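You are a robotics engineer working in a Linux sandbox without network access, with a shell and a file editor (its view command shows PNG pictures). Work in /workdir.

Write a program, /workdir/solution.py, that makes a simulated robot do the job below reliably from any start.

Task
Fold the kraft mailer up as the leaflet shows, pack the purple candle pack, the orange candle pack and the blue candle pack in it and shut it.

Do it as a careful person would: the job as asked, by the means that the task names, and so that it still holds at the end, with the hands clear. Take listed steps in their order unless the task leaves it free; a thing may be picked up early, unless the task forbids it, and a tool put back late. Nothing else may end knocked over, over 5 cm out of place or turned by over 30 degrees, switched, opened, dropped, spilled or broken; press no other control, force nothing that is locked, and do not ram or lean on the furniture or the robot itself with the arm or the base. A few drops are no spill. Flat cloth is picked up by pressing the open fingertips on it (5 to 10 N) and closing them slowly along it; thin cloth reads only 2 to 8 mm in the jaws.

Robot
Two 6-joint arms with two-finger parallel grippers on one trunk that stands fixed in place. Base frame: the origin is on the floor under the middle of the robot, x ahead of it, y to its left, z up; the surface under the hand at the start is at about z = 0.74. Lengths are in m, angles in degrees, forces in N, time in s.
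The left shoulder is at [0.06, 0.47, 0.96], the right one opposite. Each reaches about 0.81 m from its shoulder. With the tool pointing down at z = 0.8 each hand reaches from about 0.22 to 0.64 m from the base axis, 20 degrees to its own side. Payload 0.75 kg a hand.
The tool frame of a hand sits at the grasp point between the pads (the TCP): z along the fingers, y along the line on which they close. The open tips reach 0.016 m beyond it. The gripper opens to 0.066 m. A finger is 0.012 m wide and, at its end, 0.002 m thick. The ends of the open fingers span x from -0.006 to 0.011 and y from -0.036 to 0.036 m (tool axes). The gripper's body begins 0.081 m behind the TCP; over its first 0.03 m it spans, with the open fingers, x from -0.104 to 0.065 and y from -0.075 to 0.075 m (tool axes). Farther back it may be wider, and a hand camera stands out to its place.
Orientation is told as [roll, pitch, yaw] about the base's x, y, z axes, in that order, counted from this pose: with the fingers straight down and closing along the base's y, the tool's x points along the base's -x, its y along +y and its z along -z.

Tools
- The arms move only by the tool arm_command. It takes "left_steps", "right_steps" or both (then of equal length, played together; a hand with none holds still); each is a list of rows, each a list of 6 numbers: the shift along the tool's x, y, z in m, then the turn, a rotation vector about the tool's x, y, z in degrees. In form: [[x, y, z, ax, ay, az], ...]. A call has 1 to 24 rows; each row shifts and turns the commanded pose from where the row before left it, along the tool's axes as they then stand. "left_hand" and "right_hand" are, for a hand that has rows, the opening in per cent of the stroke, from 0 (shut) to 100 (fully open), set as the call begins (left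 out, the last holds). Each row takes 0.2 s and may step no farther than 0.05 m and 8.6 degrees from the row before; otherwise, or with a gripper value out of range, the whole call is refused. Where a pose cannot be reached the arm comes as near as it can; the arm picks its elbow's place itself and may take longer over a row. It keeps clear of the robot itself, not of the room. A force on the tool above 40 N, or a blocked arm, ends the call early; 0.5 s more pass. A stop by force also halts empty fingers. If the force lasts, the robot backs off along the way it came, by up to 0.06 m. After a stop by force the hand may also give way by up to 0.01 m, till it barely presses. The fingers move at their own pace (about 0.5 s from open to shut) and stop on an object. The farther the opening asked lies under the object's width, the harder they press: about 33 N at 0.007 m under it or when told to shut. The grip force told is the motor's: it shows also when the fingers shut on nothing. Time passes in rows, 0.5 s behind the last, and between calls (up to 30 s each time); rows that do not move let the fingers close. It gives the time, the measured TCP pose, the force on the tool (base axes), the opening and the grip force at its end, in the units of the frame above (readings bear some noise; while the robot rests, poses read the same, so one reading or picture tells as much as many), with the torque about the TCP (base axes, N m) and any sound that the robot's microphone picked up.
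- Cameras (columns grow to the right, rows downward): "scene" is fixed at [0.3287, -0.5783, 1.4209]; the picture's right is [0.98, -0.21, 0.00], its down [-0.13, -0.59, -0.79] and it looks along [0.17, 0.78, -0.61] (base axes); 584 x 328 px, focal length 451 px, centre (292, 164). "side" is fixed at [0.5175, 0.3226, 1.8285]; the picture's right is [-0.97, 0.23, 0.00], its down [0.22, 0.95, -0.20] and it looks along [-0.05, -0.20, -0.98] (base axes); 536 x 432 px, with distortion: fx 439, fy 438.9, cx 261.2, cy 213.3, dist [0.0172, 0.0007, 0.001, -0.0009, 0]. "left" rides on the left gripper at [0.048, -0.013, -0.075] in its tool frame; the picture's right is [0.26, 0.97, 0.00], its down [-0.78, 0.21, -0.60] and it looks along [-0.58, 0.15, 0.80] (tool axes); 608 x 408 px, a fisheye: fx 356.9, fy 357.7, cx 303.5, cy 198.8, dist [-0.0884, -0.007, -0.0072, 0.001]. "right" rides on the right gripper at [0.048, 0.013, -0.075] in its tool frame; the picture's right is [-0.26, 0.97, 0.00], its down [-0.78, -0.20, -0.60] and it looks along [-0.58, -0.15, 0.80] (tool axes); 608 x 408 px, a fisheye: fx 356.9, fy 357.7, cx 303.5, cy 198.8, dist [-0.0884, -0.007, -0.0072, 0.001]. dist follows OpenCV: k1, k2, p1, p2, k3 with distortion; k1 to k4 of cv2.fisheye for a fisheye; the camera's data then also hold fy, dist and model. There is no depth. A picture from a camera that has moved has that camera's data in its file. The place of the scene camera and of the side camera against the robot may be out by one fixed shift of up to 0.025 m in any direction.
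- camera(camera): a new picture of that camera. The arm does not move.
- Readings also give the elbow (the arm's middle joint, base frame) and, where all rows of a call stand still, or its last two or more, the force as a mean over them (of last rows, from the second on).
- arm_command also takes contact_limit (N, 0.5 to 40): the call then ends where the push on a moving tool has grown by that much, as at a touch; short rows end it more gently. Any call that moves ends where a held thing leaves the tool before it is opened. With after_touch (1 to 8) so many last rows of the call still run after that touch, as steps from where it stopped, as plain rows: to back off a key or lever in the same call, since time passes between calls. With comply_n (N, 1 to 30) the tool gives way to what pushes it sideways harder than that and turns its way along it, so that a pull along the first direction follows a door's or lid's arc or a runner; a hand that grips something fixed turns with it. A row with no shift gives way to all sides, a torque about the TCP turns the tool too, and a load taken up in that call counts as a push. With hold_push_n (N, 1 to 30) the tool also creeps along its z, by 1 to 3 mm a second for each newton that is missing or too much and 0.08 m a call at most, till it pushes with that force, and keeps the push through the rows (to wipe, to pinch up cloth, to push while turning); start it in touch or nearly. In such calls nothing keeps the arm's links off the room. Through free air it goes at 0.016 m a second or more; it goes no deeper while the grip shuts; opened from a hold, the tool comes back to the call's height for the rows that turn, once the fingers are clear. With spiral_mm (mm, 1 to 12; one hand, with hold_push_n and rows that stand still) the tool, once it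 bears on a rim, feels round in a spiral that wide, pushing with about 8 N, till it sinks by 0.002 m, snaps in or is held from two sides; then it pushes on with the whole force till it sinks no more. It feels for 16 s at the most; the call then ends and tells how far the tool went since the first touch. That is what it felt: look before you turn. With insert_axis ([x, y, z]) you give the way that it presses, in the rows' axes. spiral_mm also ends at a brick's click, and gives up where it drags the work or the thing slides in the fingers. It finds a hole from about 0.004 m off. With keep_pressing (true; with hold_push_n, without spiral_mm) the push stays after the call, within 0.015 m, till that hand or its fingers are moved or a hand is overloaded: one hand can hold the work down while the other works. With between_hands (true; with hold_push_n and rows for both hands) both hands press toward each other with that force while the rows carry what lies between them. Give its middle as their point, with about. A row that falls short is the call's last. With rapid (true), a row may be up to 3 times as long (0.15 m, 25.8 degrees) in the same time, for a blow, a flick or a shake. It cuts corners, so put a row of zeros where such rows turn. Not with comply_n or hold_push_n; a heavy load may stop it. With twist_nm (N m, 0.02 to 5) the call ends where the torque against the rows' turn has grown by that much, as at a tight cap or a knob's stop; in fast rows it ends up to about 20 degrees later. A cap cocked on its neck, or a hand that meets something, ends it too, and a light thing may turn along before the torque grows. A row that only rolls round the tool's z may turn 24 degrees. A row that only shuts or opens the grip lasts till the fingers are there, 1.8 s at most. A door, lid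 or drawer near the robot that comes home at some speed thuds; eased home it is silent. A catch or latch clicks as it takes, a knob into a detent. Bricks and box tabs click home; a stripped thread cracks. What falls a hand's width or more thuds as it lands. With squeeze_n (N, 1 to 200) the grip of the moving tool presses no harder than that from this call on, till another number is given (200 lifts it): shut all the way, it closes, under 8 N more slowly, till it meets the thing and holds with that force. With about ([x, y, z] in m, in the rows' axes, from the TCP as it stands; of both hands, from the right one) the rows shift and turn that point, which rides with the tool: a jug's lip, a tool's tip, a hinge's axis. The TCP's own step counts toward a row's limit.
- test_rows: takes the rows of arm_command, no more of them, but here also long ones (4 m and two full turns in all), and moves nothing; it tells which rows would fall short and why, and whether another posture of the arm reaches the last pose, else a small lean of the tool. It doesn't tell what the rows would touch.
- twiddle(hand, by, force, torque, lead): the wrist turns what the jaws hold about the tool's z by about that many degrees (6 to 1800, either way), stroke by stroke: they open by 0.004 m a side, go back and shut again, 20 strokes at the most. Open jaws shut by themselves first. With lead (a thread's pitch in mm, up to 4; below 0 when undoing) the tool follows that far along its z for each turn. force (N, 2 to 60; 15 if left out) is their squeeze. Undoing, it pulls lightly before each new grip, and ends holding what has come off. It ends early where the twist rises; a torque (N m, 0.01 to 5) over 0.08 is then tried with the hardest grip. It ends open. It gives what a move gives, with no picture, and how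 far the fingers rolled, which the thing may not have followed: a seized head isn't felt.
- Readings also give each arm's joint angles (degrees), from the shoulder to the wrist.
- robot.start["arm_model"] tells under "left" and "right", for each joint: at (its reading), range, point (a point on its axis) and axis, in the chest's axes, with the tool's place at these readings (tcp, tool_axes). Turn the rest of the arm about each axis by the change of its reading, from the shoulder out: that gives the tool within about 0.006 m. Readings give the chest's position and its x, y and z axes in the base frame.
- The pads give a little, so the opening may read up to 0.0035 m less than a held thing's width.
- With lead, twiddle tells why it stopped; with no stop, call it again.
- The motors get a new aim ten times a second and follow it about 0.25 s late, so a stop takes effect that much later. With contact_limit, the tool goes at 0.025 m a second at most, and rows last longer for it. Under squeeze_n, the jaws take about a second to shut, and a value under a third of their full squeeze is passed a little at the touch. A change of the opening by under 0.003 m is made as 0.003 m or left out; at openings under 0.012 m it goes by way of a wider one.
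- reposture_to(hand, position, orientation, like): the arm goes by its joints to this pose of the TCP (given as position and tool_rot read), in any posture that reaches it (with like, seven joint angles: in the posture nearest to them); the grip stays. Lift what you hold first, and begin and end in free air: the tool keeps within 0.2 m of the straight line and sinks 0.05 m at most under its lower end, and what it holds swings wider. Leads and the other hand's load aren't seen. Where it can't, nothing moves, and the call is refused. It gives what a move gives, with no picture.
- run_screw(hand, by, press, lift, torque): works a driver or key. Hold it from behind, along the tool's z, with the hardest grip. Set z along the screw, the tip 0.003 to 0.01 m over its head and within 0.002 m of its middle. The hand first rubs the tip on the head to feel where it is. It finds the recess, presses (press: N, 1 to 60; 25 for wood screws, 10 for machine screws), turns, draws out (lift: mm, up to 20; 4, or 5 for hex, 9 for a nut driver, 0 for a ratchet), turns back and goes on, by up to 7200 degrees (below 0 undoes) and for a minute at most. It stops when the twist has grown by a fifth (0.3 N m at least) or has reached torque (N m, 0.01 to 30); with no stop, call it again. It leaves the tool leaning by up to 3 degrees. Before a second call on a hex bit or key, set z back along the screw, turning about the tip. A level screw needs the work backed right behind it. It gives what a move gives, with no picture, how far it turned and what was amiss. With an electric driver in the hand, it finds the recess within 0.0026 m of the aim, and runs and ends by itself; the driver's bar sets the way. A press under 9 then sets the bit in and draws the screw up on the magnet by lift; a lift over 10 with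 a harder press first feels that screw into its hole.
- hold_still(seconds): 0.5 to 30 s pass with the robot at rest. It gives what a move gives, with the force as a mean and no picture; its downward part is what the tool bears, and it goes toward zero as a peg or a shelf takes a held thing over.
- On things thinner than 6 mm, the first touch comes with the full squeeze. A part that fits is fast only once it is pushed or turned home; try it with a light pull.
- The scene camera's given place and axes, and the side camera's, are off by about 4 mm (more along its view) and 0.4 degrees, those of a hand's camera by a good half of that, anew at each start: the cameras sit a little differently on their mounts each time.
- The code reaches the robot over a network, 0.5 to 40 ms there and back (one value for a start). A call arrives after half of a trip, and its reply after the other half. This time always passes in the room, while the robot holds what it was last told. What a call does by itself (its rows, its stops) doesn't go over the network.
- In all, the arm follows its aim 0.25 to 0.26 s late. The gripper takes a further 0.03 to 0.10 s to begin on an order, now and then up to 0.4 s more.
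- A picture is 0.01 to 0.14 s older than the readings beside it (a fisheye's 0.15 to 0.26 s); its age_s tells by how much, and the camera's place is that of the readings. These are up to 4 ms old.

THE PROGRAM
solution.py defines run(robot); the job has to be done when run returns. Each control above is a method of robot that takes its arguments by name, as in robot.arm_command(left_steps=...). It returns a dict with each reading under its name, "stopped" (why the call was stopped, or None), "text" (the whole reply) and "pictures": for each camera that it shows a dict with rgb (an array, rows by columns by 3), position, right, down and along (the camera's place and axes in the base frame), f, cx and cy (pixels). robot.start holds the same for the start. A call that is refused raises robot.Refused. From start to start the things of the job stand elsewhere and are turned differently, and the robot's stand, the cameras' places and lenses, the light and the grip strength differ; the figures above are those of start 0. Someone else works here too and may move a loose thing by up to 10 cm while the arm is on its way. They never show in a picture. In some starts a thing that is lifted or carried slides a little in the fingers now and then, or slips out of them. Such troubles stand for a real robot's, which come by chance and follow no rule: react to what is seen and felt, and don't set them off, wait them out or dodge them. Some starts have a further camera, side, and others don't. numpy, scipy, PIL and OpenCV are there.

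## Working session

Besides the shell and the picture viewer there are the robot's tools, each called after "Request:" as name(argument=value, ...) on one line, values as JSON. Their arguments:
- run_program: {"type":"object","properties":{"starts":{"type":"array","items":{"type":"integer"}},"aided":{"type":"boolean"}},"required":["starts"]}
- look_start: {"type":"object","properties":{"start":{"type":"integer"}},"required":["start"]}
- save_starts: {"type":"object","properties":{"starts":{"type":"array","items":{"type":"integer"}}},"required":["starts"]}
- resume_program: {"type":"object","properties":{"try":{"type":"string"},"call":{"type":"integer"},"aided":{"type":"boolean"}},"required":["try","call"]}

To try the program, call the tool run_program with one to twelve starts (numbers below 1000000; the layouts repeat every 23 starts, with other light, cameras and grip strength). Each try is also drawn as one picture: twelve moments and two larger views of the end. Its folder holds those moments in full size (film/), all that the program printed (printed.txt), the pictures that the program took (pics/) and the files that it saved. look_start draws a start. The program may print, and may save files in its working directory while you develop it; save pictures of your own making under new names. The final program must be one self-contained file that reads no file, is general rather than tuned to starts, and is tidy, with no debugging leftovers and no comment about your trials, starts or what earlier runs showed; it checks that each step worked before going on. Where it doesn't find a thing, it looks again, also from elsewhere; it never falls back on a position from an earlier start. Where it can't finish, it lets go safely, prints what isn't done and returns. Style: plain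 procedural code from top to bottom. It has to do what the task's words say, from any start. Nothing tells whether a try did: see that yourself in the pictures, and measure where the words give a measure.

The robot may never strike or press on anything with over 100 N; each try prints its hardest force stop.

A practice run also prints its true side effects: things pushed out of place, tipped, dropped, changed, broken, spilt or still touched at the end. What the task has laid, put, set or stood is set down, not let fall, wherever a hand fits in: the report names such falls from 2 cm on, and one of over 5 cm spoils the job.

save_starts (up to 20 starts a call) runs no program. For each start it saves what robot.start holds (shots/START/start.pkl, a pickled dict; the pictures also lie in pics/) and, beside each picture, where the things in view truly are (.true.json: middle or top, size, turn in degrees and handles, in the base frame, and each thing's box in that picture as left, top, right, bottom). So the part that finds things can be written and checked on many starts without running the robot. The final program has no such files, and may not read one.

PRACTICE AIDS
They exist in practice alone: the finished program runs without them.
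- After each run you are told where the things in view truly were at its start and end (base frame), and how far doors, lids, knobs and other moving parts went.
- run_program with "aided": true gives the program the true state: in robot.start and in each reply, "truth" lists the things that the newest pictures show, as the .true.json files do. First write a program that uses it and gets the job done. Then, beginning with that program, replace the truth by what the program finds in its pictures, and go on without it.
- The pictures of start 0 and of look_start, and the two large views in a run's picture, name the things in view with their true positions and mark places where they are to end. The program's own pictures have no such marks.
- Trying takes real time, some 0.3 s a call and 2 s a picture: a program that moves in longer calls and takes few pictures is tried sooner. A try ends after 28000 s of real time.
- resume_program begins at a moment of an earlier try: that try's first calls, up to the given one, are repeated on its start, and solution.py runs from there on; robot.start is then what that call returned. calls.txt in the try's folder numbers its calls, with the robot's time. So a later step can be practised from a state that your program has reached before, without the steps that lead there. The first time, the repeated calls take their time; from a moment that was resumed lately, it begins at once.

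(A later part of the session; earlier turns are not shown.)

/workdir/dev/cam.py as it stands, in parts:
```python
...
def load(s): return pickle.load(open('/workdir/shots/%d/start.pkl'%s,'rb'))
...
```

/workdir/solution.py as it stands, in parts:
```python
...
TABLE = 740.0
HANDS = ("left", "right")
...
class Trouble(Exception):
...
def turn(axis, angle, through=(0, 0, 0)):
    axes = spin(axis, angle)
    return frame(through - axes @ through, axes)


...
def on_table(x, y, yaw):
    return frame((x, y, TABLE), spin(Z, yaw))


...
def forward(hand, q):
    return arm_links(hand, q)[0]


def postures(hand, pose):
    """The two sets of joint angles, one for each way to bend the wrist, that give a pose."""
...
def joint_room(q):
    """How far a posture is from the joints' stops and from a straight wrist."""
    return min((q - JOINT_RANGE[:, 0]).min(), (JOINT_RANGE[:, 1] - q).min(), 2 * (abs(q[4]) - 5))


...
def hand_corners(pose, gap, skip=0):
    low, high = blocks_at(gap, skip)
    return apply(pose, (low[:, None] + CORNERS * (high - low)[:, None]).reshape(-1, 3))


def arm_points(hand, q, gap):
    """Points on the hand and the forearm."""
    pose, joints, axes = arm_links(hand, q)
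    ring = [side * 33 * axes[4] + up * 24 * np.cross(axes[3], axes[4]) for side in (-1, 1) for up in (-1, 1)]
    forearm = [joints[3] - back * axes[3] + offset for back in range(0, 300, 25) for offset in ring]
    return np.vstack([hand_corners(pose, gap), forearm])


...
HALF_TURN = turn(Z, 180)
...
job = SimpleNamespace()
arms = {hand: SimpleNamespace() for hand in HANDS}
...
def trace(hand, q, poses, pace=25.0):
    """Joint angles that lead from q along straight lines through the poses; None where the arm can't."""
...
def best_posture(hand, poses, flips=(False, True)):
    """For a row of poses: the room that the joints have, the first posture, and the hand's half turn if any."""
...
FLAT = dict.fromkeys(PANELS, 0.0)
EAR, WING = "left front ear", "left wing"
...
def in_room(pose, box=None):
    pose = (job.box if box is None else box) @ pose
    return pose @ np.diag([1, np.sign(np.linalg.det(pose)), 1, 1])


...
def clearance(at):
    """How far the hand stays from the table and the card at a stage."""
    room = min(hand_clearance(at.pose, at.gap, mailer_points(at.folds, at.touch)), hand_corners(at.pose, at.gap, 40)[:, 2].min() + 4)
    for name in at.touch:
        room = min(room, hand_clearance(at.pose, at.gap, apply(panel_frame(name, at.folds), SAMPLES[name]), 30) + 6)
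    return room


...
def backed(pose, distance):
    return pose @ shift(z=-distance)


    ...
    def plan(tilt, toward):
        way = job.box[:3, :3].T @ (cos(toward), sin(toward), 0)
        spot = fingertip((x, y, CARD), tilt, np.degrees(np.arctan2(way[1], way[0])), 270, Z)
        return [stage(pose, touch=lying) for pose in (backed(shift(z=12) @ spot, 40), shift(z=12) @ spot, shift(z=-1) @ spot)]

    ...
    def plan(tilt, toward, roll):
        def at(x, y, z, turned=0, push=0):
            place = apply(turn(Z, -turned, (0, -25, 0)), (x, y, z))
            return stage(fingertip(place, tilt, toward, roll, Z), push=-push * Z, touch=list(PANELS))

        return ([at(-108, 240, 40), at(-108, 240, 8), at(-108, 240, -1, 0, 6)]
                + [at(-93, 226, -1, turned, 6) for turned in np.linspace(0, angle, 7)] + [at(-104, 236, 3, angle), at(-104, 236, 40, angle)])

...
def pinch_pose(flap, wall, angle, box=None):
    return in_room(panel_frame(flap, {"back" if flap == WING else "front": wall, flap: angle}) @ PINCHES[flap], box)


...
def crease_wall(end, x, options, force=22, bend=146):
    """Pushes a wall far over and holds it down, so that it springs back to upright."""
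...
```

```bash
cd /workdir; cat src/d_fold.py
```

```text
# ---------------------------------------------------------------- working on the card
# The left hand works while the right one pins the mailer down.  A piece of work is a list of stages in the
# mailer's frame.  Once the mailer is turned round, that frame is mirrored, so the side worked on is always "left".

FLAT = dict.fromkeys(PANELS, 0.0)
EAR, WING = "left front ear", "left wing"
ROLL = ("left outer", "left top", "left inner")


def in_room(pose, box=None):
    pose = (job.box if box is None else box) @ pose
    return pose @ np.diag([1, np.sign(np.linalg.det(pose)), 1, 1])


def stage(pose, gap=0, push=(0, 0, 0), folds=None, touch=()):
    """A hand's pose, its opening and push (N), the folds at that time, and the panels that its tips may touch."""
    return SimpleNamespace(pose=pose, gap=gap, push=np.array(push, float), folds={**job.folds, **(folds or {})}, touch=touch)


def clearance(at):
    """How far the hand stays from the table and the card at a stage."""
    room = min(hand_clearance(at.pose, at.gap, mailer_points(at.folds, at.touch)), hand_corners(at.pose, at.gap, 40)[:, 2].min() + 4)
    for name in at.touch:
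        room = min(room, hand_clearance(at.pose, at.gap, apply(panel_frame(name, at.folds), SAMPLES[name]), 30) + 6)
    return room


def choose(hand, options, plan, least=-5):
    """Takes the option whose stages leave the hand and the arm most room, and goes to its first stage."""
    best, chosen = least, None
    for option in options:
        stages = plan(*option)
        room = 8
        for at in stages:
            room = room if room <= best else min(room, clearance(at))
        if room > best:
            play_room, q, _ = best_posture(hand, [in_room(at.pose) for at in stages], (False,))
            note_option(option, room, play_room)
            if q is not None and min(room, play_room) > best:
                best, chosen = min(room, play_room), (stages, q)
    if chosen is None:
        raise Trouble(f"the {hand} hand finds no room to work")
    travel(hand, chosen[1], chosen[0][0].gap)
    return chosen[0]


def play(hand, stages, pace=15.0, squeeze=FULL_SQUEEZE):
    for gap, group in groupby(stages, lambda at: at.gap):
        group = list(group)
        move(hand, [in_room(at.pose) for at in group], pace, gap, squeeze, [job.box[:3, :3] @ at.push for at in group])


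def fingertip(place, tilt, toward, roll, normal=None):
    """Shut fingers that lean by tilt toward an azimuth.  At roll 0 they close in the plane in which they lean,
    at 270 the camera is on top.  With a normal, they touch a face at place."""
    pose = aim(place, leaning(tilt, toward), spin(Z, toward) @ (-cos(tilt), 0, sin(tilt))) @ turn(Z, roll)
    if normal is not None:
        pose[:3, 3] += normal * (np.abs(normal @ pose[:3, :2]) @ (5, 2))
    return pose


def backed(pose, distance):
    return pose @ shift(z=-distance)


def withdraw(hand, distance=50, up=0):
    raised = shift(z=up) @ goal_of(hand)
    move(hand, [raised, backed(raised, distance)])


def rest_of(bend):
    """Where a fold springs back to after it was held at an angle."""
    return 0.63 * (bend - 10)


def unpin():
    if job.pinned:
        job.pinned = False
        withdraw("right", 60, 12)


def pin(x, y, force=27):
    """Presses the mailer on the table with the right fingertips."""
    unpin()
    lying = [name for name in PANELS if panel_frame(name, job.folds)[2, 2] > 0.98]

    def plan(tilt, toward):
        way = job.box[:3, :3].T @ (cos(toward), sin(toward), 0)
        spot = fingertip((x, y, CARD), tilt, np.degrees(np.arctan2(way[1], way[0])), 270, Z)
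        return [stage(pose, touch=lying) for pose in (backed(shift(z=12) @ spot, 40), shift(z=12) @ spot, shift(z=-1) @ spot)]

    stages = choose("right", product((44, 36, 51, 58), (-113, -100, -126, -87)), plan)
    job.pinned = True
    play("right", stages[1:], 12)
    press("right", force)
    say("pin", "right")


def drag_blank(by):
    """Slides the flat blank under the fingertips.  It follows them only part of the way."""
    spot = apply(job.box, (0, 50, CARD - 1)) - 0.25 * by
    start = aim(spot, -Z, np.cross(by, Z))
    end = frame(by) @ start
    roll = reach("left", [shift(z=30) @ start, start, end], OPEN)
    move("left", [start @ roll], 10)
    press("left", 12)
    move("left", [end @ roll], 20, pushes=[arms["left"].push])
    withdraw("left", 50, 12)


def turn_blank(angle):
    """Turns the flat blank clockwise, with a fingertip in the corner between the tuck flap and the left wing."""
    def plan(tilt, toward, roll):
        def at(x, y, z, turned=0, push=0):
            place = apply(turn(Z, -turned, (0, -25, 0)), (x, y, z))
            return stage(fingertip(place, tilt, toward, roll, Z), push=-push * Z, touch=list(PANELS))

        return ([at(-108, 240, 40), at(-108, 240, 8), at(-108, 240, -1, 0, 6)]
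                + [at(-93, 226, -1, turned, 6) for turned in np.linspace(0, angle, 7)] + [at(-104, 236, 3, angle), at(-104, 236, 40, angle)])

    stages = choose("left", product((0, 10), (200,), (0, 180, 90, 270)), plan, -8)
    play("left", stages[1:], 10)
    job.box = job.box @ turn(Z, -angle, (0, -25, 0))


def raise_edge(hinge_x, edge_x, y, push, top=55, tilt=28, gap=20):
    """Lifts a flap off the table: a fingertip pushes on its edge and carries it round its fold."""
    hinge = np.array([hinge_x, y, 0.0])
    radius = hinge_x - edge_x
    along, up = np.array([sin(tilt), 0, -cos(tilt)]), np.array([cos(tilt), 0, sin(tilt)])

    def ray(angle):
        return np.array([-cos(angle), 0, sin(angle)])

    def at(r, angle, z=0, push=(0, 0, 0)):
        return stage(aim(hinge + r * ray(angle) + z * Z + up * gap / 2, along, up) @ roll, gap, push)

    roll = np.eye(4)
    outline = [at(radius + 8, 0, 35), at(radius + 8, 0), at(radius, top / 2), at(radius, top), at(radius + 20, 20, 40)]
    roll = reach("left", [in_room(step.pose) for step in outline], gap)
    play("left", [at(radius + 8, 0, 8)], 12)
    settle("left")
    play("left", [at(radius + 8, 0, -1)], 5)
    press("left", 8)
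    down = arms["left"].push[2]
    play("left", [at(radius + r, 0, -1, ((push - 0.6 * down) * share, 0, down))
                  for r, share in zip(np.linspace(6, -5, 6), (0.4, 0.6, 0.8, 1, 1, 1))])
    say("in", "left")
    radius = hinge_x - (apply(invert(job.box), pose_of("left")[:3, 3]) - up * gap / 2)[0]
    angles = [0, 0.5, 1, 2, 4, 7, 10, 14] + list(np.arange(18, top + 1, 5.3))
    play("left", [at(radius, angle, 0, -push * ray(angle) + Z * down * max(0, 0.6 - 0.6 * angle)) for angle in angles])
    say("arc", "left")
    wait(2)
    play("left", [at(radius + r, top * part, 0, -push * share * ray(0.6 * top))
                  for r, part, share in ((0, 0.8, 0.8), (0, 0.6, 0.6), (2, 0.5, 0.3), (8, 0.4, 0), (14, 0.4, 0))]
         + [at(radius + 20, 20, 40)])


# where the fingers pinch a raised flap, in the flap's own frame
PINCHES = {WING: aim((-132, 172, 0), (sin(78), -cos(78), 0), Z), EAR: aim((-131, -87, 0), (sin(68), cos(68), 0), Z)}


def pinch_pose(flap, wall, angle, box=None):
    return in_room(panel_frame(flap, {"back" if flap == WING else "front": wall, flap: angle}) @ PINCHES[flap], box)


def take_flap(flap, later):
    """Pinches a raised flap and lifts it further.  Returns the hand's half turn, which suits the later poses too."""
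    entry = pinch_pose(flap, 0, job.folds[flap] + 3)
    entry = turn(job.box[:3, 1], 39 - job.folds[flap], entry[:3, 3]) @ entry
    roll = reach("left", [backed(entry, 40), entry, pinch_pose(flap, 0, 52)] + later, 24)
    move("left", [entry @ roll], 12)
    if grip("left", 0) < 0.8:
        grip("left", 24)
        withdraw("left")
        raise Trouble(f"the fingers missed the {flap}")
    move("left", [pinch_pose(flap, 0, 52) @ roll], 20)
    return roll


def start_front_wall(place):
    """Takes the blank to a place by its raised ear and bends the front wall up a little."""
    poses = [shift(z=1) @ pinch_pose(EAR, wall, 55, place) for wall in (0, 25, 52)] + [pinch_pose(EAR, 27, 32, place)]
    roll = take_flap(EAR, poses)
    move("left", [poses[0] @ roll], 20)
    move("left", [pose @ roll for pose in poses[1:3]], 15)
    wait(3)
    move("left", [poses[3] @ roll], 20)
    grip("left", 24)
    withdraw("left", 45)
    job.box = place
    job.folds.update({"front": 26, EAR: 27})


def swing_back_wall(place):
    """Takes the blank to a place by its raised wing and swings the back wall over, with the lid in line."""
    swing = [pinch_pose(WING, wall, wing, place)
             for wall, wing in ((0, 50), (15, 50), (30, 45), (50, 35), (70, 20), (95, 8), (112, 0), (128, 0), (142, 0))]
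    roll = take_flap(WING, swing)
    move("left", [swing[0] @ roll], 20)
    job.box = place
    pin(168, 0)
    move("left", [pose @ roll for pose in swing[1:]], 20)
    wait(6)
    snap("side", "swung", False)
    move("left", [pinch_pose(WING, wall, 0, place) @ roll for wall in (128, 112, 95, 80)], 20)
    grip("left", 30)
    withdraw("left")
    job.folds.update({"back": 77, WING: 10})


def wall_face(end, angle, x, height):
    """A place on the outer face of the front or back wall, and the face's normal."""
    pose = panel_frame(end, {end: angle})
    return apply(pose, (x, ENDS[end] * (WALL_HINGE + height), -CARD / 2)), -pose[:3, 2]


def crease_wall(end, x, options, force=22, bend=146):
    """Pushes a wall far over and holds it down, so that it springs back to upright."""
    e, now = ENDS[end], job.folds[end]

    def plan(first_tilt, last_tilt, toward, roll):
        def at(angle, strain, away=0):
            place, normal = wall_face(end, angle, x, 55)
            push = -0.11 * strain * normal - e * Y * np.interp(angle, (50, 80), (4, 0)) * (not away) - Z * strain / 25
            if angle < 65 and end == "front":
                place, normal = wall_face(end, angle, x, 65)[0] + (0, 5, -9), -Y
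            pose = fingertip(place + e * away * Y, np.interp(angle, (now, bend), (first_tilt, last_tilt)), toward, roll, normal)
            return stage(pose, 0, push, {end: now if away else angle}, () if away else (end,))

        near = at(now, 0, 14)
        down = [at(angle, angle - max(now, rest_of(angle))) for angle in np.linspace(now, bend, 16)]
        up = [at(angle, max(0, angle - 88)) for angle in np.linspace(bend, 84, 9)]
        return [stage(backed(near.pose, 40)), near] + down + up + [stage(at(84, 0, 14).pose, folds={end: 84})]

    stages = choose("left", options, plan)
    play("left", stages[1:18], 10)
    press("left", force)
    say("creased", "left")
    wait(9)
    snap("side", "held", False)
    play("left", stages[17:], 10)
    withdraw("left", 60)
    job.folds.update({end: 88, f"left {end} ear": -12, f"right {end} ear": -10})


def fold_ear(end, bend=138):
    """Sweeps an ear into the mailer from behind and holds it there, so that it springs back to square."""
    name, e = f"left {end} ear", ENDS[end]
    now = job.folds[name]

    def plan(tilt, toward, roll):
        def at(angle, strain=0):
            face = panel_frame(name, {**job.folds, name: angle})
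            pose = fingertip(apply(face, (-EAR_HINGE - 37, e * (WALL_HINGE + 16), -CARD / 2)), tilt, toward, roll, -face[:3, 2])
            return stage(pose, 0, 0.045 * strain * face[:3, 2], {name: max(angle, now)}, (name,))

        near = shift(0, 20 * e, 0) @ at(now - 10).pose
        inward = [at(angle, max(0, angle - max(now, rest_of(angle)))) for angle in np.linspace(now - 10, bend, 15)]
        outward = [at(angle, max(0, angle - rest_of(bend))) for angle in np.linspace(bend, rest_of(bend) - 14, 7)]
        return [stage(backed(near, 45)), stage(backed(near, 20)), stage(near)] + inward + outward

    stages = choose("left", product((52, 46), (200, 190, 180), (270, 262)), plan)
    play("left", stages[1:18])
    say("ear", "left")
    wait(7)
    snap("left", "held", False)
    play("left", stages[18:])
    withdraw("left")
    job.folds.update({name: 82, end: job.folds[end] - 10})


def right_wall(end, to=99):
    """Pushes a wall that has sagged outward back to upright."""
    e, now = ENDS[end], job.folds[end]

    def plan(tilt, toward, roll):
        def at(angle, push=0):
            place, normal = wall_face(end, angle, -80, 48)
            return stage(fingertip(place, tilt, 180 - e * toward, roll, normal), 0, -push * normal, {end: max(angle, now)}, (end,))

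        return [stage(backed(at(now - 14).pose, 45)), at(now - 14), at(to, 2), at(now - 10)]

    stages = choose("left", product((52, 58), (34, 44, 24), (270, 90)), plan)
    play("left", stages[1:2])
    play("left", stages[2:3], 5)
    say("nudge", "left")
    snap("side", "nudged", False)
    play("left", stages[3:], 8)
    withdraw("left")
    job.folds[end] = 88


def side_pose(tip, tilt, gap, finger, lean):
    """The hand over the side, tilted outward and leaning away from the lid, with its inner (1) or outer (-1) tip at a place."""
    along, up = np.array([sin(tilt), 0, -cos(tilt)]), np.array([cos(tilt), 0, sin(tilt)])
    pose = aim(np.array(tip) - finger * up * gap / 2 - 26 * Y, along, -up)
    return turn(X, lean + tilt / 11, pose[:3, 3]) @ pose


def roll_side():
    """Gets under the raised side, rolls it over the ears, straddles it and squeezes it shut."""
    def plan(lean, roll):
        def under(x, z):
            return stage(side_pose((x, 0, z), 48, 0, 1, lean) @ turn(Z, roll), touch=ROLL)

        def carry(outer, top, inner, r, tilt, gap):
            face = panel_frame("left inner", dict(zip(ROLL, (outer, top, inner))))
            return stage(side_pose(apply(face, (-INNER_HINGE - r, 0, -CARD)), tilt, gap, 1, lean) @ turn(Z, roll), gap, touch=ROLL)

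        def straddle(tilt, gap, z):
            return stage(side_pose((-OUTER_HINGE - CARD / 2, 0, z), tilt, gap, -1, lean) @ turn(Z, roll), gap, touch=ROLL)

        stages = [under(-252, 31), under(-252, 4), under(-228, 4)]
        stages += [carry(*step) for step in ((10, 4, 8, 52, 48, 0), (22, 9, 11, 51, 48, 0), (35, 13, 14, 50, 48, 0),
                                             (47, 18, 18, 48, 48, 22), (60, 24, 22, 45, 48, 44), (70, 29, 27, 42, 48, 62),
                                             (80, 36, 34, 40, 47, 62), (86, 43, 41, 38, 46, 62))]
        stages += [straddle(*step) for step in ((45, 60, 27), (32, 45, 29), (16, 45, 30), (0, 45, 30), (0, 30, 30), (0, 16, 30))]
        for at in stages:
            at.folds.update({"left inner": 0, "left top": 0, "left outer": -60, "left front ear": 0, "left back ear": 0})
            at.touch = (*ROLL, "left front ear", "left back ear")
        return stages

    stages = choose("left", product((12, 18, 6), (0, 180)), plan, -60)
    play("left", stages[1:2], 10)
    settle("left")
    play("left", stages[2:3], 8)
    play("left", stages[3:11], 12)
    snap("left", "carried", False)
    play("left", stages[11:], 12)
    snap("left", "straddled", False)
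    mark("straddled")
    grip("left", 0)
    wait(1)
    say("shut", "left")
    snap("left", "shut", False)
    grip("left", 0, 8)
    held = pose_of("left")
    reposture("left", joints("left"))
    move("left", [shift(z=-10) @ held], 3, pushes=[-10 * Z])
    say("dragged", "left")
    snap("left", "dragged", False)
    move("left", [shift(z=-8) @ held], 3)
    grip("left", 30)
    withdraw("left", 70)
    job.folds.update(dict.fromkeys(ROLL, 90))
```

```bash
cd /workdir; cat dev/dbg.py dev/e17.py dev/dry.py dev/mk.sh dev/d.sh dev/o.sh dev/mont.py
```

```text
# development aids, appended to the sources
import pickle,time,sys,traceback
np.set_printoptions(precision=1,suppress=True,linewidth=200)
OFF={3:{'left':[-0.5,-0.1,0.1,0.2,-1.4,0.3],'right':[0.6,0.3,-0.2,-2.2,0.9,-1.1]},22:{'left':[-1.3,.8,-.5,4.5,.6,.7],'right':[1.4,.1,-.3,-2.2,-1.7,.3]},12:{'left':[-.2,-.2,.2,-1.3,-2.3,-2],'right':[-1.1,-.1,-.1,3.2,-.1,2.1]}}
D=SimpleNamespace(n=0,log=[],out=None,t0=time.time())
def P(*a):
    if D.out is None: D.out=open('out.txt','w')
    print('#%d t%.0f'%(D.n,job.reading['clock']),*a,file=D.out,flush=True)
class Counted:
    def __init__(s,r): s.r=r;s.start=r.start;s.Refused=r.Refused
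    def __getattr__(s,k):
        def f(**kw):
            r=getattr(s.r,k)(**kw);D.n+=1
            if k!='camera':
                e=[l for l in r['text'].split('\n') if l and not l.startswith(('left','right','chest','clock','truth','stops so'))]
                if e or r['stopped']: P('  !!',k,r['stopped'],e)
            return r
        return f
def short(k): return {'left':'L','right':'R'}.get(k.split()[0],'')+''.join(w[:2] for w in k.split() if w not in SIDES)
def tname(n):
    n=n[13:].replace('outer wall','outer').replace('inner wall','inner').replace('wall top','top').replace(' wall','').replace('lid wing','wing').replace('tuck flap','tuck')
    return n
def snap(cam,tag='',use=True):
    r=job.robot.camera(camera=cam);tr=r.get('truth') or []
    D.log.append(dict(tag=tag,cam=cam,pic=r['pictures'][cam],truth=tr,q={h:joints(h) for h in HANDS},gap={h:gap_of(h) for h in HANDS},off={h:arms[h].offset.copy() for h in HANDS},box=job.box,folds=dict(job.folds)))
    m=[t for t in tr if t['name']=='kraft mailer'];f={tname(t['name']):t['now'] for t in tr if 'now' in t and t['name'].startswith('kraft')}
    if m:
        Ri=spin(Z,-m[0]['yaw']);ax={tname(t['name']):Ri@t['axis'] for t in tr if 'axis' in t and t['name'].startswith('kraft')};lid=None
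        for n,a in ax.items():
            s=SIDES.get(n.split()[0],0)
            if 'back ear' in n: f.setdefault('back',np.degrees(np.arctan2(-s*a[2],-s*a[1])))
            if 'front ear' in n: f.setdefault('front',np.degrees(np.arctan2(s*a[2],-s*a[1])))
            if 'wing' in n: lid=np.degrees(np.arctan2(-s*a[2],-s*a[1]))
        if lid is not None and 'back' in f: f.setdefault('lid',wrap(lid-f['back']))
    P('[%d]'%(len(D.log)-1),tag,cam,m and '(%.0f %.0f %.0f%s)'%(1000*m[0]['centre'][0],1000*m[0]['centre'][1],m[0]['yaw'],' TILT%d'%m[0]['tilt'] if m[0]['tilt']>1 else ''),' '.join('%s=%.0f'%(short(k),f[k]) for k in PANELS if abs(f.get(k,0))>2.5))
    if use:
        mir=job.box is not None and np.linalg.det(job.box)<0
        if m: job.box=on_table(1000*m[0]['centre'][0],1000*m[0]['centre'][1],m[0]['yaw'])@np.diag([-1 if mir else 1,1,1,1])
        job.folds.update({(k.replace('left','@').replace('right','left').replace('@','right') if mir else k):v for k,v in f.items()})
    return r
def say(tag,h,finger=0):
    Mi=invert(job.box);g=gap_of(h);a=apply(Mi@pose_of(h),(0,finger*g/2,0));d=apply(Mi@goal_of(h),(0,finger*g/2,0));i=lambda v:' '.join('%.0f'%x for x in v)
    P(tag,h[0],i(a),'| err',i(a-d),'| F',i(Mi[:3,:3]@job.reading[h+'_contact_force']),'| gap %.1f'%g,'q [',i(joints(h)))
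def mark(name):
    st=dict(n=D.n,job={k:v for k,v in vars(job).items() if k not in('robot','reading')},arms={h:vars(arms[h]) for h in HANDS},reading={k:v for k,v in job.reading.items() if k not in('pictures','truth')})
    pickle.dump(st,open('mark_%s.pkl'%name,'wb'));P('MARK',name)
def resume(robot,path):
    st=pickle.load(open('/workdir/runs/'+path,'rb'));job.robot=Counted(robot);job.reading=st['reading'];vars(job).update(st['job']);D.n=st['n']
    for h in HANDS: vars(arms[h]).update(st['arms'][h])
def fresh(robot,s):
    begin(Counted(robot))
    for h in HANDS: arms[h].offset=np.array(OFF[s][h],float);restart(h)
    tr=robot.start['truth'];m=[t for t in tr if t['name']=='kraft mailer'][0];job.box=on_table(1000*m['centre'][0],1000*m['centre'][1],m['yaw'])
    r=[t for t in tr if t['name']=='order rack']
    if r: job.obstacles=[apply(on_table(1000*r[0]['centre'][0],1000*r[0]['centre'][1],r[0]['yaw']),[(x,y,z) for x in range(-60,61,15) for y in range(-100,101,20) for z in(10,35,60,85)])]
def guarded(f):
    try: f()
    except Exception as e: P('FAILED',repr(e),' < '.join('%s:%d'%(t.name,t.lineno) for t in traceback.extract_tb(e.__traceback__)[::-1]))
    finally: pickle.dump(dict(log=D.log),open('log.pkl','wb'));P('real %.0f'%(time.time()-D.t0))

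def parkboth():
    for h,y in(('left',400),('right',-300)): reposture(h,postures(h,aim((340,y,960),-Z,Y))[0])
OFF_XY={0: [0.428, 0.267], 1: [0.422, 0.154], 2: [0.355, 0.121], 3: [0.362, 0.038], 4: [0.423, 0.273], 5: [0.409, 0.261], 6: [0.365, 0.181], 7: [0.334, 0.185], 8: [0.355, 0.211], 9: [0.378, 0.242], 10: [0.437, 0.205], 11: [0.357, 0.204], 12: [0.398, 0.108], 13: [0.425, 0.197], 14: [0.46, 0.298], 15: [0.384, 0.218], 16: [0.347, 0.079], 17: [0.441, 0.218], 18: [0.335, 0.27], 19: [0.431, 0.234], 20: [0.415, 0.248], 21: [0.338, 0.256], 22: [0.385, 0.007]}

def note_option(o,a,b): P('  option',o,'card %.0f arm %.0f'%(a,b))
def start_of(robot):
    m=[t for t in robot.start['truth'] if t['name']=='kraft mailer'][0]['centre']
    s=min(OFF_XY,key=lambda k:np.hypot(OFF_XY[k][0]-m[0],OFF_XY[k][1]-m[1]))
    OFF.setdefault(s,{h:[0]*6 for h in HANDS});fresh(robot,s);P('start',s)

def run(robot):
    start_of(robot);guarded(go)
def see(tag=''): snap('side',tag)
DRY=lambda:getattr(D,'dry',0)
def go():
    parkboth()
    for _ in range(7):
        askew=yaw_of(job.box)>-92
        by=np.array([375 if askew else 415,255,TABLE])-job.box[:3,3]
        if abs(by[0])>27 or abs(by[1])>32:
            drag_blank(by*min(1.6,230/np.linalg.norm(by)))
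            if DRY(): job.box=frame(by)@job.box
        elif askew: turn_blank(yaw_of(job.box)+103)
        else: break
        see('placed')
    for push in (9,12):
        pin(125,-78);raise_edge(-EAR_HINGE,-149,-78,push);unpin();job.folds[EAR]=24;see('ear')
        if job.folds[EAR]>15: break
    start_front_wall(on_table(350,245,-110));see('front');mark('front')
    for push in (9,12):
        pin(125,184);raise_edge(-WING_HINGE,-149,184,push);unpin();job.folds[WING]=24;see('wing')
        if job.folds[WING]>15: break
    swing_back_wall(on_table(386,245,-95));see('swung');mark('swung')
    crease_wall('back',-70,product((52,45),(35,45),(150,135,165),(270,90)));see('back');mark('back')
    crease_wall('front',45,[(a,b,c,d) for a,b in ((14,20),(8,14),(8,24)) for c in(-90,-70,-110) for d in(270,0,180)]);see('front');mark('walls')
    pin(85,0)
    for end in ('back','front'): fold_ear(end);see('ear');right_wall(end);see('righted')
    mark('ears')
    raise_edge(-172,-INNER_EDGE,0,11);snap('left','raised');mark('raised')
    roll_side();snap('left','rolled');see();mark('rolled')
"""dry run of solution.py: kinematics only"""
import sys,os,pickle;sys.path.insert(0,'/workdir');os.makedirs('/tmp/dry',exist_ok=True);os.chdir('/tmp/dry')
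import solution as S,numpy as np,time
from scipy.spatial.transform import Rotation as Rot
class Dry:
    Refused=Exception
    def __init__(s,st):
        s.start=pickle.load(open('/workdir/shots/%d/start.pkl'%st,'rb'));sys.path.insert(0,'/workdir/dev');import cam
        s.start['truth']=list(cam.truth(st).values());s.r={k:v for k,v in s.start.items() if k not in('pictures','truth')}
    def reply(s,dt):
        r=dict(S.job.reading);r.pop('pictures',0);r['clock']=r['clock']+dt;r['stopped']=None;r['text']=''
        for h in S.HANDS:
            q=S.arms[h].goal-S.arms[h].offset if not hasattr(s,'like') or s.like[0]!=h else s.like[1];p=S.forward(h,q)@S.frame(-S.TIP)
            r[h+'_position']=p[:3,3]/1000;r[h+'_tool_rot']=Rot.from_matrix(p[:3,:3]@S.DOWN).as_euler('xyz',degrees=True);r[h+'_joint angles']=np.insert(q*S.JOINT_SIGN[h],2,0)
        s.__dict__.pop('like',0);return r
    def arm_command(s,**k):
        n=len(k.get('left_steps') or k.get('right_steps'));r=s.reply(.5+.2*n)
        for h in S.HANDS:
            if h+'_hand' in k: r[h+'_finger_gap']=k[h+'_hand']*.00066 if k[h+'_hand'] or k.get('squeeze_n',200)>10 else .06
            for row in k.get(h+'_steps',[]): assert np.linalg.norm(row[:3])<=.05 and np.linalg.norm(row[3:])<=8.6,row
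        return r
    def reposture_to(s,hand,like,**k):
        s.like=(hand,np.array(like)[[0,1,3,4,5,6]]*S.JOINT_SIGN[hand]);return s.reply(3)
    def hold_still(s,seconds): return s.reply(seconds)
    def camera(s,camera): return dict(pictures={camera:s.start['pictures'].get(camera)},truth=[dict(name='x',now=9)])
S.D.dry=True
S.run(Dry(int(sys.argv[1]) if len(sys.argv)>1 else 3));print(open('/tmp/dry/out.txt').read())
#!/bin/bash
# mk.sh experiment.py : sources + aids + experiment -> solution.py
cd /workdir; cat src/[a-y]_*.py dev/dbg.py $1 > solution.py; python3 -c "import solution"
#!/bin/bash
python3 /workdir/dev/dry.py ${1:-3} | grep -v '^#[0-9]* t[0-9]* \[' | cut -c1-200 | sed -E 's/\| err.*q \[/q/; s/^#[0-9]+ //; s/np.float64//g; s/ +/ /g' | awk '/option/{o=$0;next}{if(o)print o;o="";print}'
#!/bin/bash
for f in /workdir/runs/$(printf %03d $((10#$1)))_start${2:-*}/out.txt; do grep -v option $f | sed -E "s/ q \[.*//; s/ +/ /g; s/ \| gap 0.0//" | cut -c1-150; done
import sys;sys.path.insert(0,'/workdir/dev')
from vis import *
d=sys.argv[1];d=sorted(glob.glob('/workdir/runs/%03d_*'%int(d)))[0] if d.isdigit() else d
L=pickle.load(open(d+'/log.pkl','rb'))['log']
idx=eval(sys.argv[2]) if len(sys.argv)>2 else range(len(L))
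ims=[]
for i in idx:
    im=L[i]['pic']['rgb'].copy();cv2.putText(im,'%d %s'%(i,L[i]['tag']),(5,20),0,.7,(255,0,0),2);ims.append(im)
montage(ims,'/workdir/m1.png',cols=int(sys.argv[3]) if len(sys.argv)>3 else 3,scale=float(sys.argv[4]) if len(sys.argv)>4 else .8)
```

```bash
cd /workdir; sed -i "s/r\[h+'_finger_gap'\]=k\[h+'_hand'\]\*.00066 if k\[h+'_hand'\] or k.get('squeeze_n',200)>10 else .06/r[h+'_finger_gap']=max(.002,k[h+'_hand']*.00066)/" dev/dry.py; dev/mk.sh dev/e17.py && time dev/d.sh 3
```

```text
t0 start 3
t48 option (44, -100) card 8 arm 14
t61 pin r 125 -78 5 q 65 56 70 45 15 -55
t75 in l -135 -78 4 q 6 27 124 -39 46 50
t78 arc l -116 -78 41 q 3 20 125 -37 49 44
t104 MARK front
t104 option (44, -113) card 8 arm 12
t115 pin r 125 184 5 q 48 58 65 44 19 -56
t127 in l -135 184 4 q -7 57 61 -29 72 25
t130 arc l -113 184 47 q -9 51 63 -29 74 21
t137 FAILED Trouble('the left arm cannot reach') reach:584 < take_flap:759 < swing_back_wall:787 < go:1027 < guarded:991
t137 real 4

real	0m4.638s
user	0m4.797s
sys	0m0.048s
```

```bash
cd /workdir; cat dev/ops5.py | head -130; cat dev/e16.py
```

```text
def wait(seconds):
    while seconds > 0:
        job.reading = job.robot.hold_still(seconds=min(30, seconds));seconds -= 30

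def press_wall(end, options, x, bend=142, extra=12, hold=10):
    e, now = ENDS[end], job.folds[end]
    def pushing(angle, option):
        place, normal = wall_face(end, angle, x, 56)
        if angle < 70 and end == 'front':
            place, normal = wall_face(end, angle, x, 65)[0] + (0, 5, -9), -Y
        return tip_pose(place, np.interp(angle, (now, bend), option[:2]), option[2], option[3], normal)
    def force(angle, strain):
        return job.box[:3, :3] @ (-wall_face(end, angle, x, 56)[1] * strain * 0.11 - e * Y * np.interp(angle, (50, 80), (4, 0)))
    angles = np.linspace(now, bend, int((bend - now) / 7) + 1)
    def stages(option):
        out = shift(0, e * 14, 0) @ pushing(now, option)
        return [(out @ shift(z=-40), 0, job.folds, ()), (out, 0, job.folds, (end,))] + [
            (pushing(a, option), 0, {**job.folds, end: a}, (end,)) for a in np.linspace(now, bend, 6)]
    option = choose('left', options, stages)
    pusher = lambda angle: job.box @ pushing(angle, option)
    out = lambda angle: shift(*(14 * e * job.box[:3, 1])) @ pusher(angle)
    move('left', [out(now), pusher(now)], 10);say('at', 'left')
    shove('left', [pusher(a) for a in angles], [force(a, a - max(now, rest_of(a))) for a in angles]);say('down', 'left');snap('side', 'down', False)
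    down = -wall_face(end, bend + 12, x, 56)[1]
    shove('left', [pusher(bend)] * 3, [force(bend, 55) + job.box[:3, :3] @ down * extra * k for k in (.3, .7, 1)]);say('extra', 'left');snap('side', 'extra', False)
    wait(hold);snap('side', 'held', False)
    back = np.linspace(bend, 84, 9)
    shove('left', [pusher(bend)] + [pusher(a) for a in back] + [out(80)], [force(bend, 55)] + [force(a, max(0, a - 86)) for a in back] + [0 * Z])
    withdraw('left', 60);snap('side', 'released')
    if getattr(D,'dry',0): job.folds[end]=86
FRONT_OPTIONS = [(t0, t1, az, roll) for t0, t1 in ((14, 20), (8, 14), (8, 24)) for az in (-90, -70) for roll in (270, 0, 180)]
BACK_OPTIONS = [(t0, t1, az, roll) for t0, t1 in ((45, 30), (52, 35), (38, 25)) for az in (120, 135, 150) for roll in (270, 90, 225, 315, 0, 180)]

def firm(hand, poses, pace, gap=None):
    for _ in range(4):
        try:
            return move(hand, poses, pace, gap)
        except Trouble as t:
            if 'held thing' not in str(t): raise
            poses = np.reshape(poses, (-1, 4, 4))[-1]

def edge_up(flap, y, top=55):
    hinge = -(WING_HINGE if 'wing' in flap else EAR_HINGE)
    for push, tilt in ((9, 28), (9, 45)):
        raise_edge('left', (hinge, y, 0), -X, 149 + hinge, top, tilt, push, 20);snap('left', 'raised')
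        if getattr(D,'dry',0): job.folds[flap]=26
        if job.folds.get(flap, 0) > 15: return
    raise Trouble(flap)

def swing_front(station):
    swing = [hold_pose(EAR, a, 55, station) for a in (0, 25, 52)]
    take_flap(EAR, swing)
    move('left', swing[0], 20);job.box = station
    move('left', [shift(z=1) @ p for p in swing[1:]], 15);wait(3);snap('left', 'swung', False);say('swung', 'left')
    move('left', hold_pose(EAR, 27, 32), 20);grip('left', 24);withdraw('left', 45);snap('side', 'free')
    if getattr(D,'dry',0): job.folds['front']=27

def nudge_front(to=93):
    def pushing(angle):
        place, normal = wall_face('front', angle, -22, 56)
        return job.box @ tip_pose(place, 14, -90, 270, normal)
    now = job.folds['front']
    poses = [shift(z=40) @ pushing(now - 14), pushing(now - 14), pushing(to), pushing(now - 10), shift(z=40) @ pushing(now - 14)]
    roll = reach('left', poses, 0)
    move('left', [p @ roll for p in poses[1:3]], 8);say('nudge', 'left');snap('side', 'nudged', False)
    move('left', [p @ roll for p in poses[3:]], 10);snap('side', 'free')

def hold_back_wall(upright=91, x=82, r=32):
    def grasp(angle, option):
        return panel_frame('back', {'back': angle}) @ aim((x, WALL_HINGE + r, 0), (-sin(option[0]), -cos(option[0]), 0), option[1] * Z)
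    now = job.folds['back']
    def stages(option):
        return [(grasp(now, option) @ shift(z=-d), 30, job.folds, ()) for d in (90, 45, 0)] + [
            (grasp(upright, option), 30, {**job.folds, 'back': upright}, ())]
    option = choose('right', [(tilt, up) for tilt in (55, 62, 68) for up in (1, -1)], stages)
    move('right', job.box @ grasp(now, option), 15);P('gap', grip('right', 0))
    angles = np.linspace(now, upright, 5)
    shove('right', in_room(grasp(a, option) for a in angles), [-k * Z for k in np.linspace(2, 10, 5)]);say('holding', 'right');snap('side', 'holding')

def crease_back(roll, force=18, bend=143, hold=10):
    wing_pose = lambda a, lid: job.box @ panel_frame(WING, {'back': a, 'lid': lid}) @ HOLDS[WING] @ roll
    move('left', wing_pose(131, 0), 10);snap('side', '131');say('flat', 'left')
    def presser(angle):
        place, normal = wall_face('back', angle, 70, 56)
        return job.box @ tip_pose(place, 44, -10, 270, normal)
    poses = [shift(z=25) @ presser(131) @ shift(z=-40), shift(z=25) @ presser(131), presser(131), presser(bend)]
    reach('right', poses, 0, (False,))
    move('right', poses[1:3], 12)
    angles = np.linspace(131, bend, 6)
    down = job.box[:3, :3] @ -wall_face('back', 160, 0, 0)[1]
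    def both(angles, forces):
        paths = {'left': [nearest_posture('left', wing_pose(a, (131 - a)), arms['left'].goal) for a in angles],
                 'right': [nearest_posture('right', presser(a), arms['right'].goal) for a in angles]}
        drive(paths, pushes={'right': [down * f for f in forces]})
    both(angles, np.linspace(2, force, 6));say('pressed', 'right');say('pressed', 'left');snap('side', 'pressed', False)
    wait(hold);snap('side', 'held', False)
    both(angles[::-1], np.linspace(force, 0, 6))
    withdraw('right', 110, 25)
    move('left', [wing_pose(a, 0) for a in (115, 100, 90)], 20);snap('side', 'back', False)
    grip('left', 30);withdraw('left', 50);snap('side', 'released')

def nudge(end, to=94):
    e, now = ENDS[end], job.folds[end]
    def pushing(angle, option):
        place, normal = wall_face(end, angle, -88, 45)
        return tip_pose(place, *option, normal)
    def stages(option):
        start = pushing(now - 14, option)
        return [(start @ shift(z=-45), 0, job.folds, ()), (start, 0, job.folds, (end,)), (pushing(to, option), 0, {**job.folds, end: to}, (end,))]
    option = choose('left', [(tilt, 180 - e * az, roll) for tilt in (52, 58) for az in (24, 34, 44) for roll in (270, 90)], stages)
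    move('left', job.box @ pushing(now - 14, option), 15)
    move('left', job.box @ pushing(to, option), 5);say('nudge', 'left');snap('side', 'nudged', False)
    move('left', job.box @ pushing(now - 10, option), 8);withdraw('left', 50);snap('side', 'free')

def carry_by_wing(station):
    grasp = lambda box: box @ panel_frame(WING, job.folds) @ aim((-130, 185, 0), (sin(50), -cos(50), 0), Z)
    poses = [grasp(job.box) @ shift(z=-50), grasp(job.box), shift(z=3) @ grasp(job.box), shift(z=3) @ grasp(station), grasp(station)]
    roll = reach('left', poses, 36)
    move('left', poses[1] @ roll, 15);P('gap', grip('left', 0))
    move('left', [p @ roll for p in poses[2:]], 15);job.box = station
    grip('left', 36);withdraw('left', 50);snap('side', 'carried')

def pin(hand, x, y, tilt=0, toward=0, roll=0, force=25):
    def stages(option):
        spot = tip_pose((x, y, CARD), *option, Z)
        return [(pose, 0, job.folds, tuple(n for n in PANELS if abs(panel_frame(n, job.folds)[2, 2]) > .98)) for pose in (shift(z=12) @ spot @ shift(z=-40), shift(z=12) @ spot, shift(z=-1) @ spot)]
    option = choose(hand, [(t, a, 270) for t in (44, 51, 58) for a in (-15, -2, -28)], stages)
    move(hand, in_room(stage[0] for stage in stages(option)[1:]), 12)
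    press(hand, force);say('pin', hand)

def run(robot):
    resume(robot,'046_start3/mark_shut.pkl');guarded(go)
def go():
    wait(1.5);say('start','left',1)
    def rows(z,n=3,**k):
        d=pose_of('left')[:3,:3].T@(0,0,z/1000/n)
        call(left_steps=[list(map(float,d))+[0,0,0]]*n,**k)
    call(left_steps=[[0]*6]*3,left_hand=0,squeeze_n=7);wait(.6)
    rows(-18,6);say('sq %.1f'%(job.reading['left_gripper_force']), 'left', 1);snap('left','sq',False)
    rows(10)
    grip('left',30);restart('left');wait(.5);snap('left','open')
    arms['left'].told=pose_read('left');reposture('left',nearest_posture('left',shift(z=70)@pose_of('left'),joints('left')))
    mark('caught')
    def top_press():
        spot=lambda z:job.box@turn(X,10,(-98,0,z))@aim((-98,0,z),-Z,-X)@turn(Z,0)
        spot=lambda z:job.box@tip_pose((-99,0,z),25,225,270)
        roll=reach('left',[spot(100),spot(60)],0)
        move('left',spot(78)@roll,15);settle('left');move('left',spot(69)@roll,5)
        for f in (10,20,30):
            press('left',f);say('press','left');snap('left','press %d'%f,False)
        withdraw('left',30,15);snap('left','free')
    top_press()
    nudge('front',96);snap('left','nudged')
    top_press()
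```

```bash
cd /workdir; cat > /tmp/x.py <<'E'
import sys;sys.path.insert(0,'/workdir')
from solution import *
import solution as S
S.job.box=on_table(350,245,-110)
S.job.folds=dict(FLAT);S.job.folds[WING]=24
place=on_table(386,245,-95)
swing = [pinch_pose(WING, wall, wing, place) for wall, wing in ((0, 50), (15, 50), (30, 45), (50, 35), (70, 20), (95, 8), (112, 0), (128, 0), (142, 0))]
entry = pinch_pose(WING, 0, 27)
entry = turn(job.box[:3, 1], 39 - 24, entry[:3, 3]) @ entry
poses=[backed(entry, 40), entry, pinch_pose(WING, 0, 52)]+swing
for roll in (np.eye(4),HALF_TURN):
  for q in postures('left',poses[0]@roll):
    print('--',q)
    for p in poses:
        path=trace('left',q,[p@roll],40)
        if path is None: print(None);break
        q=path[-1];pts=arm_points('left',q,0);print(q,min(joint_room(x) for x in path).round(),np.maximum(pts[:, 0] - 195, pts[:, 2] - 835).min().round(),(hand_corners(forward('left', q), 0, 60)[:, 2].min() - TABLE).round())
E
python3 /tmp/x.py
```

```text
(no output)
```

```bash
cd /workdir; for p in "355,240,-102" "350,235,-104" "360,235,-100"; do sed -i -E "s/start_front_wall\(on_table\([^)]*\)\)/start_front_wall(on_table($p))/" dev/e17.py; dev/mk.sh dev/e17.py && dev/d.sh 3; done
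```

```text
t0 start 3
t48 option (44, -100) card 8 arm 14
t61 pin r 125 -78 5 q 65 56 70 45 15 -55
t75 in l -135 -78 4 q 6 27 124 -39 46 50
t78 arc l -116 -78 41 q 3 20 125 -37 49 44
t104 MARK front
t104 option (51, -87) card 8 arm -inf
t115 pin r 125 184 5 q 50 63 55 9 19 -12
t127 in l -135 184 4 q -4 52 70 -31 65 23
t131 arc l -113 184 47 q -6 47 71 -30 68 19
t150 option (44, -100) card 8 arm 20
t162 pin r 168 0 5 q 54 50 82 70 19 -88
t181 MARK swung
t181 FAILED Trouble('the left hand finds no room to work') choose:630 < crease_wall:824 < go:1028 < guarded:991
t181 real 6

t0 start 3
t48 option (44, -100) card 8 arm 14
t61 pin r 125 -78 5 q 65 56 70 45 15 -55
t75 in l -135 -78 4 q 6 27 124 -39 46 50
t78 arc l -116 -78 41 q 3 20 125 -37 49 44
t104 MARK front
t104 option (44, -113) card 8 arm 9
t115 pin r 125 184 5 q 47 61 58 39 23 -51
t127 in l -135 184 4 q -5 53 69 -30 66 23
t131 arc l -113 184 47 q -8 48 70 -30 69 19
t150 option (44, -100) card 8 arm 20
t161 pin r 168 0 5 q 54 50 82 70 19 -88
t180 MARK swung
t180 FAILED Trouble('the left hand finds no room to work') choose:630 < crease_wall:824 < go:1028 < guarded:991
t180 real 6

t0 start 3
t48 option (44, -100) card 8 arm 14
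t61 pin r 125 -78 5 q 65 56 70 45 15 -55
t75 in l -135 -78 4 q 6 27 124 -39 46 50
t78 arc l -116 -78 41 q 3 20 125 -37 49 44
t104 MARK front
t104 option (51, -87) card 8 arm -inf
t115 pin r 125 184 5 q 49 65 51 10 21 -13
t127 in l -135 184 4 q -4 52 71 -31 64 22
t131 arc l -113 184 47 q -6 47 72 -31 67 17
t150 option (44, -100) card 8 arm 20
t162 pin r 168 0 5 q 54 50 82 70 19 -88
t180 MARK swung
t180 FAILED Trouble('the left hand finds no room to work') choose:630 < crease_wall:824 < go:1028 < guarded:991
t180 real 6
```

```bash
cd /workdir; sed -i -E "s/start_front_wall\(on_table\([^)]*\)\)/start_front_wall(on_table(350,235,-104))/" dev/e17.py; dev/mk.sh dev/e17.py; cat > /tmp/x.py <<'E'
import sys;sys.path.insert(0,'/workdir')
from solution import *
import solution as S, pickle
st=pickle.load(open('/tmp/dry/mark_swung.pkl','rb'));vars(job).update(st['job']);job.reading=st['reading']
for h in HANDS: vars(arms[h]).update(st['arms'][h])
def choose(hand,options,plan,least=0):
    for o in options:
        s=plan(*o);c=np.array([clearance(a) for a in s])
        print(o,c[[0,1,2,6,10,14,17,-1]].round(),best_posture(hand,[in_room(a.pose) for a in s],(False,))[0] if c.min()>-15 else '')
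    sys.exit()
S.choose=choose
print(job.folds)
crease_wall('back',-70,product((52,40),(35,20),(150,135,120,105),(270,90,0,180)))
E
python3 /tmp/x.py
```

```text
{'base': 0.0, 'front': 26, 'back': 77, 'lid': 0.0, 'tuck': 0.0, 'left front ear': 27, 'left back ear': 0.0, 'left wing': 10, 'left outer': 0.0, 'left top': 0.0, 'left inner': 0.0, 'right front ear': 0.0, 'right back ear': 0.0, 'right wing': 0.0, 'right outer': 0.0, 'right top': 0.0, 'right inner': 0.0}
(52, 35, 150, 270) [13. -3. -7. -5.  1.  2.  4. -2.] 18.58704002370532
(52, 35, 150, 90) [ 18.  -5. -12.  -1.   2.   3.   4.   0.] 17.95997561572861
(52, 35, 150, 0) [ 13.  -2. -10.  -1.   2.   3.   3.   4.] 18.35733377199847
(52, 35, 150, 180) [ 20.  -5. -10.  -5.   3.   3.   3.  -4.] 17.711821206551
(52, 35, 135, 270) [ 27.  -3. -11.   2.   2.   1.   3.   2.] 9.21209554748237
(52, 35, 135, 90) [28.  1. -7.  2.  3.  2.  3. 10.] 8.358525920395742
(52, 35, 135, 0) [28.  4. -4.  2.  3.  2.  2. 10.] 9.105351172674588
(52, 35, 135, 180) [29.  4. -4.  2.  3.  3.  3. 11.] 8.29766699064205
(52, 35, 120, 270) [ 28.  -2. -11.   2.   2.   2.   3.   7.] -inf
(52, 35, 120, 90) [34. 11. -1.  3.  3.  3.  3. 13.] -inf
(52, 35, 120, 0) [33.  7. -3.  3.  4.  3.  3. 13.] -inf
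(52, 35, 120, 180) [33.  7. -3.  3.  4.  3.  3. 13.] -inf
(52, 35, 105, 270) [ 28.  -0. -11.   2.   2.   2.   2.  11.] -inf
(52, 35, 105, 90) [37. 13.  3.  3.  3.  3.  3. 13.] -inf
(52, 35, 105, 0) [37. 11. -1.  4.  5.  4.  4. 13.] -inf
(52, 35, 105, 180) [37. 11. -1.  5.  5.  4.  4. 14.] -inf
(52, 20, 150, 270) [13. -3. -7. -7.  1.  2.  3. -4.] 18.58704002370532
(52, 20, 150, 90) [ 18.  -5. -12.  -5.   2.   2.   3.   0.] 17.95997561572861
(52, 20, 150, 0) [ 13.  -2. -10.  -2.   2.   3.   2.   3.] 18.35733377199847
(52, 20, 150, 180) [ 20.  -5. -10.  -6.   3.   3.   3.  -5.] 17.711821206551
(52, 20, 135, 270) [ 27.  -3. -11.   2.   2.   1.   1.  -1.] 9.21209554748237
(52, 20, 135, 90) [28.  1. -7.  2.  3.  2.  2.  8.] 8.358525920395742
(52, 20, 135, 0) [28.  4. -4.  1.  2.  2.  2.  8.] 9.105351172674588
(52, 20, 135, 180) [29.  4. -4.  2.  3.  3.  3.  8.] 8.29766699064205
(52, 20, 120, 270) [ 28.  -2. -11.   2.   3.   2.   2.   3.] -inf
(52, 20, 120, 90) [34. 11. -1.  3.  3.  3.  3. 13.] -inf
(52, 20, 120, 0) [33.  7. -3.  3.  3.  3.  2. 13.] -inf
(52, 20, 120, 180) [33.  7. -3.  3.  4.  3.  3. 13.] -inf
(52, 20, 105, 270) [ 28.  -0. -11.   2.   2.   2.   2.   7.] -inf
(52, 20, 105, 90) [37. 13.  3.  3.  3.  3.  3. 13.] -inf
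(52, 20, 105, 0) [37. 11. -1.  4.  5.  4.  4. 13.] -inf
(52, 20, 105, 180) [37. 11. -1.  4.  5.  4.  4. 14.] -inf
(40, 35, 150, 270) [ -0. -20. -14. -12.   1.   2.   4. -15.] 
(40, 35, 150, 90) [  4. -13. -15. -10.   2.   2.   4.  -9.] 24.966175839623077
(40, 35, 150, 0) [  0. -13. -15.  -3.   2.   3.   3.  -7.] 25.343419003812237
(40, 35, 150, 180) [  3. -15. -15.  -9.   3.   3.   3. -11.] 24.764584394676277
(40, 35, 135, 270) [  3. -23. -15.  -4.   2.   1.   3. -13.] 
(40, 35, 135, 90) [ 12.  -9. -15.   0.   3.   2.   3.  -2.] 18.87897512528542
(40, 35, 135, 0) [  3. -12. -15.  -1.   2.   2.   2.  -5.] 19.551087404436913
(40, 35, 135, 180) [  3. -10. -15.   1.   3.   3.   3.  -2.] 18.899774235920226
(40, 35, 120, 270) [  2. -21. -17.  -3.   3.   2.   3. -11.] 
(40, 35, 120, 90) [ 14.  -6. -14.   3.   3.   3.   3.   2.] 11.37383480373444
(40, 35, 120, 0) [  4. -11. -15.   2.   4.   3.   3.  -2.] 12.513705095274211
(40, 35, 120, 180) [  4.  -8. -14.   2.   4.   3.   3.  -1.] 11.82033790328935
(40, 35, 105, 270) [  2. -20. -19.  -1.   2.   2.   2.  -9.] 
(40, 35, 105, 90) [ 17.  -2. -12.   3.   3.   3.   3.   9.] 2.604717709944893
(40, 35, 105, 0) [  6.  -9. -14.   3.   5.   4.   4.   0.] 4.942332980903146
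(40, 35, 105, 180) [  6.  -7. -14.   3.   5.   4.   4.   0.] 4.122040128369761
(40, 20, 150, 270) [ -0. -20. -14. -15.   1.   2.   3. -15.] 
(40, 20, 150, 90) [  4. -13. -15. -14.   2.   2.   3. -10.] 24.966175839623077
(40, 20, 150, 0) [  0. -13. -15.  -4.   2.   3.   2.  -9.] 25.343419003812237
(40, 20, 150, 180) [  3. -15. -15. -12.   3.   3.   3. -11.] 24.764584394676277
(40, 20, 135, 270) [  3. -23. -15.  -8.   2.   1.   1. -13.] 
(40, 20, 135, 90) [ 12.  -9. -15.  -2.   3.   2.   2.  -4.] 18.87897512528542
(40, 20, 135, 0) [  3. -12. -15.  -3.   2.   2.   2.  -7.] 19.551087404436913
(40, 20, 135, 180) [  3. -10. -15.  -1.   3.   3.   3.  -4.] 18.899774235920226
(40, 20, 120, 270) [  2. -21. -17.  -8.   3.   2.   2. -12.] 
(40, 20, 120, 90) [ 14.  -6. -14.   0.   3.   3.   3.   0.] 11.37383480373444
(40, 20, 120, 0) [  4. -11. -15.  -2.   3.   3.   2.  -4.] 12.513705095274211
(40, 20, 120, 180) [  4.  -8. -14.  -1.   3.   3.   3.  -2.] 11.82033790328935
(40, 20, 105, 270) [  2. -20. -19.  -7.   2.   2.   2. -12.] 
(40, 20, 105, 90) [ 17.  -2. -12.   3.   3.   3.   3.   6.] 2.604717709944893
(40, 20, 105, 0) [  6.  -9. -14.  -0.   4.   4.   4.  -2.] 4.942332980903146
(40, 20, 105, 180) [  6.  -7. -14.   1.   4.   4.   4.  -1.] 4.122040128369761
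```

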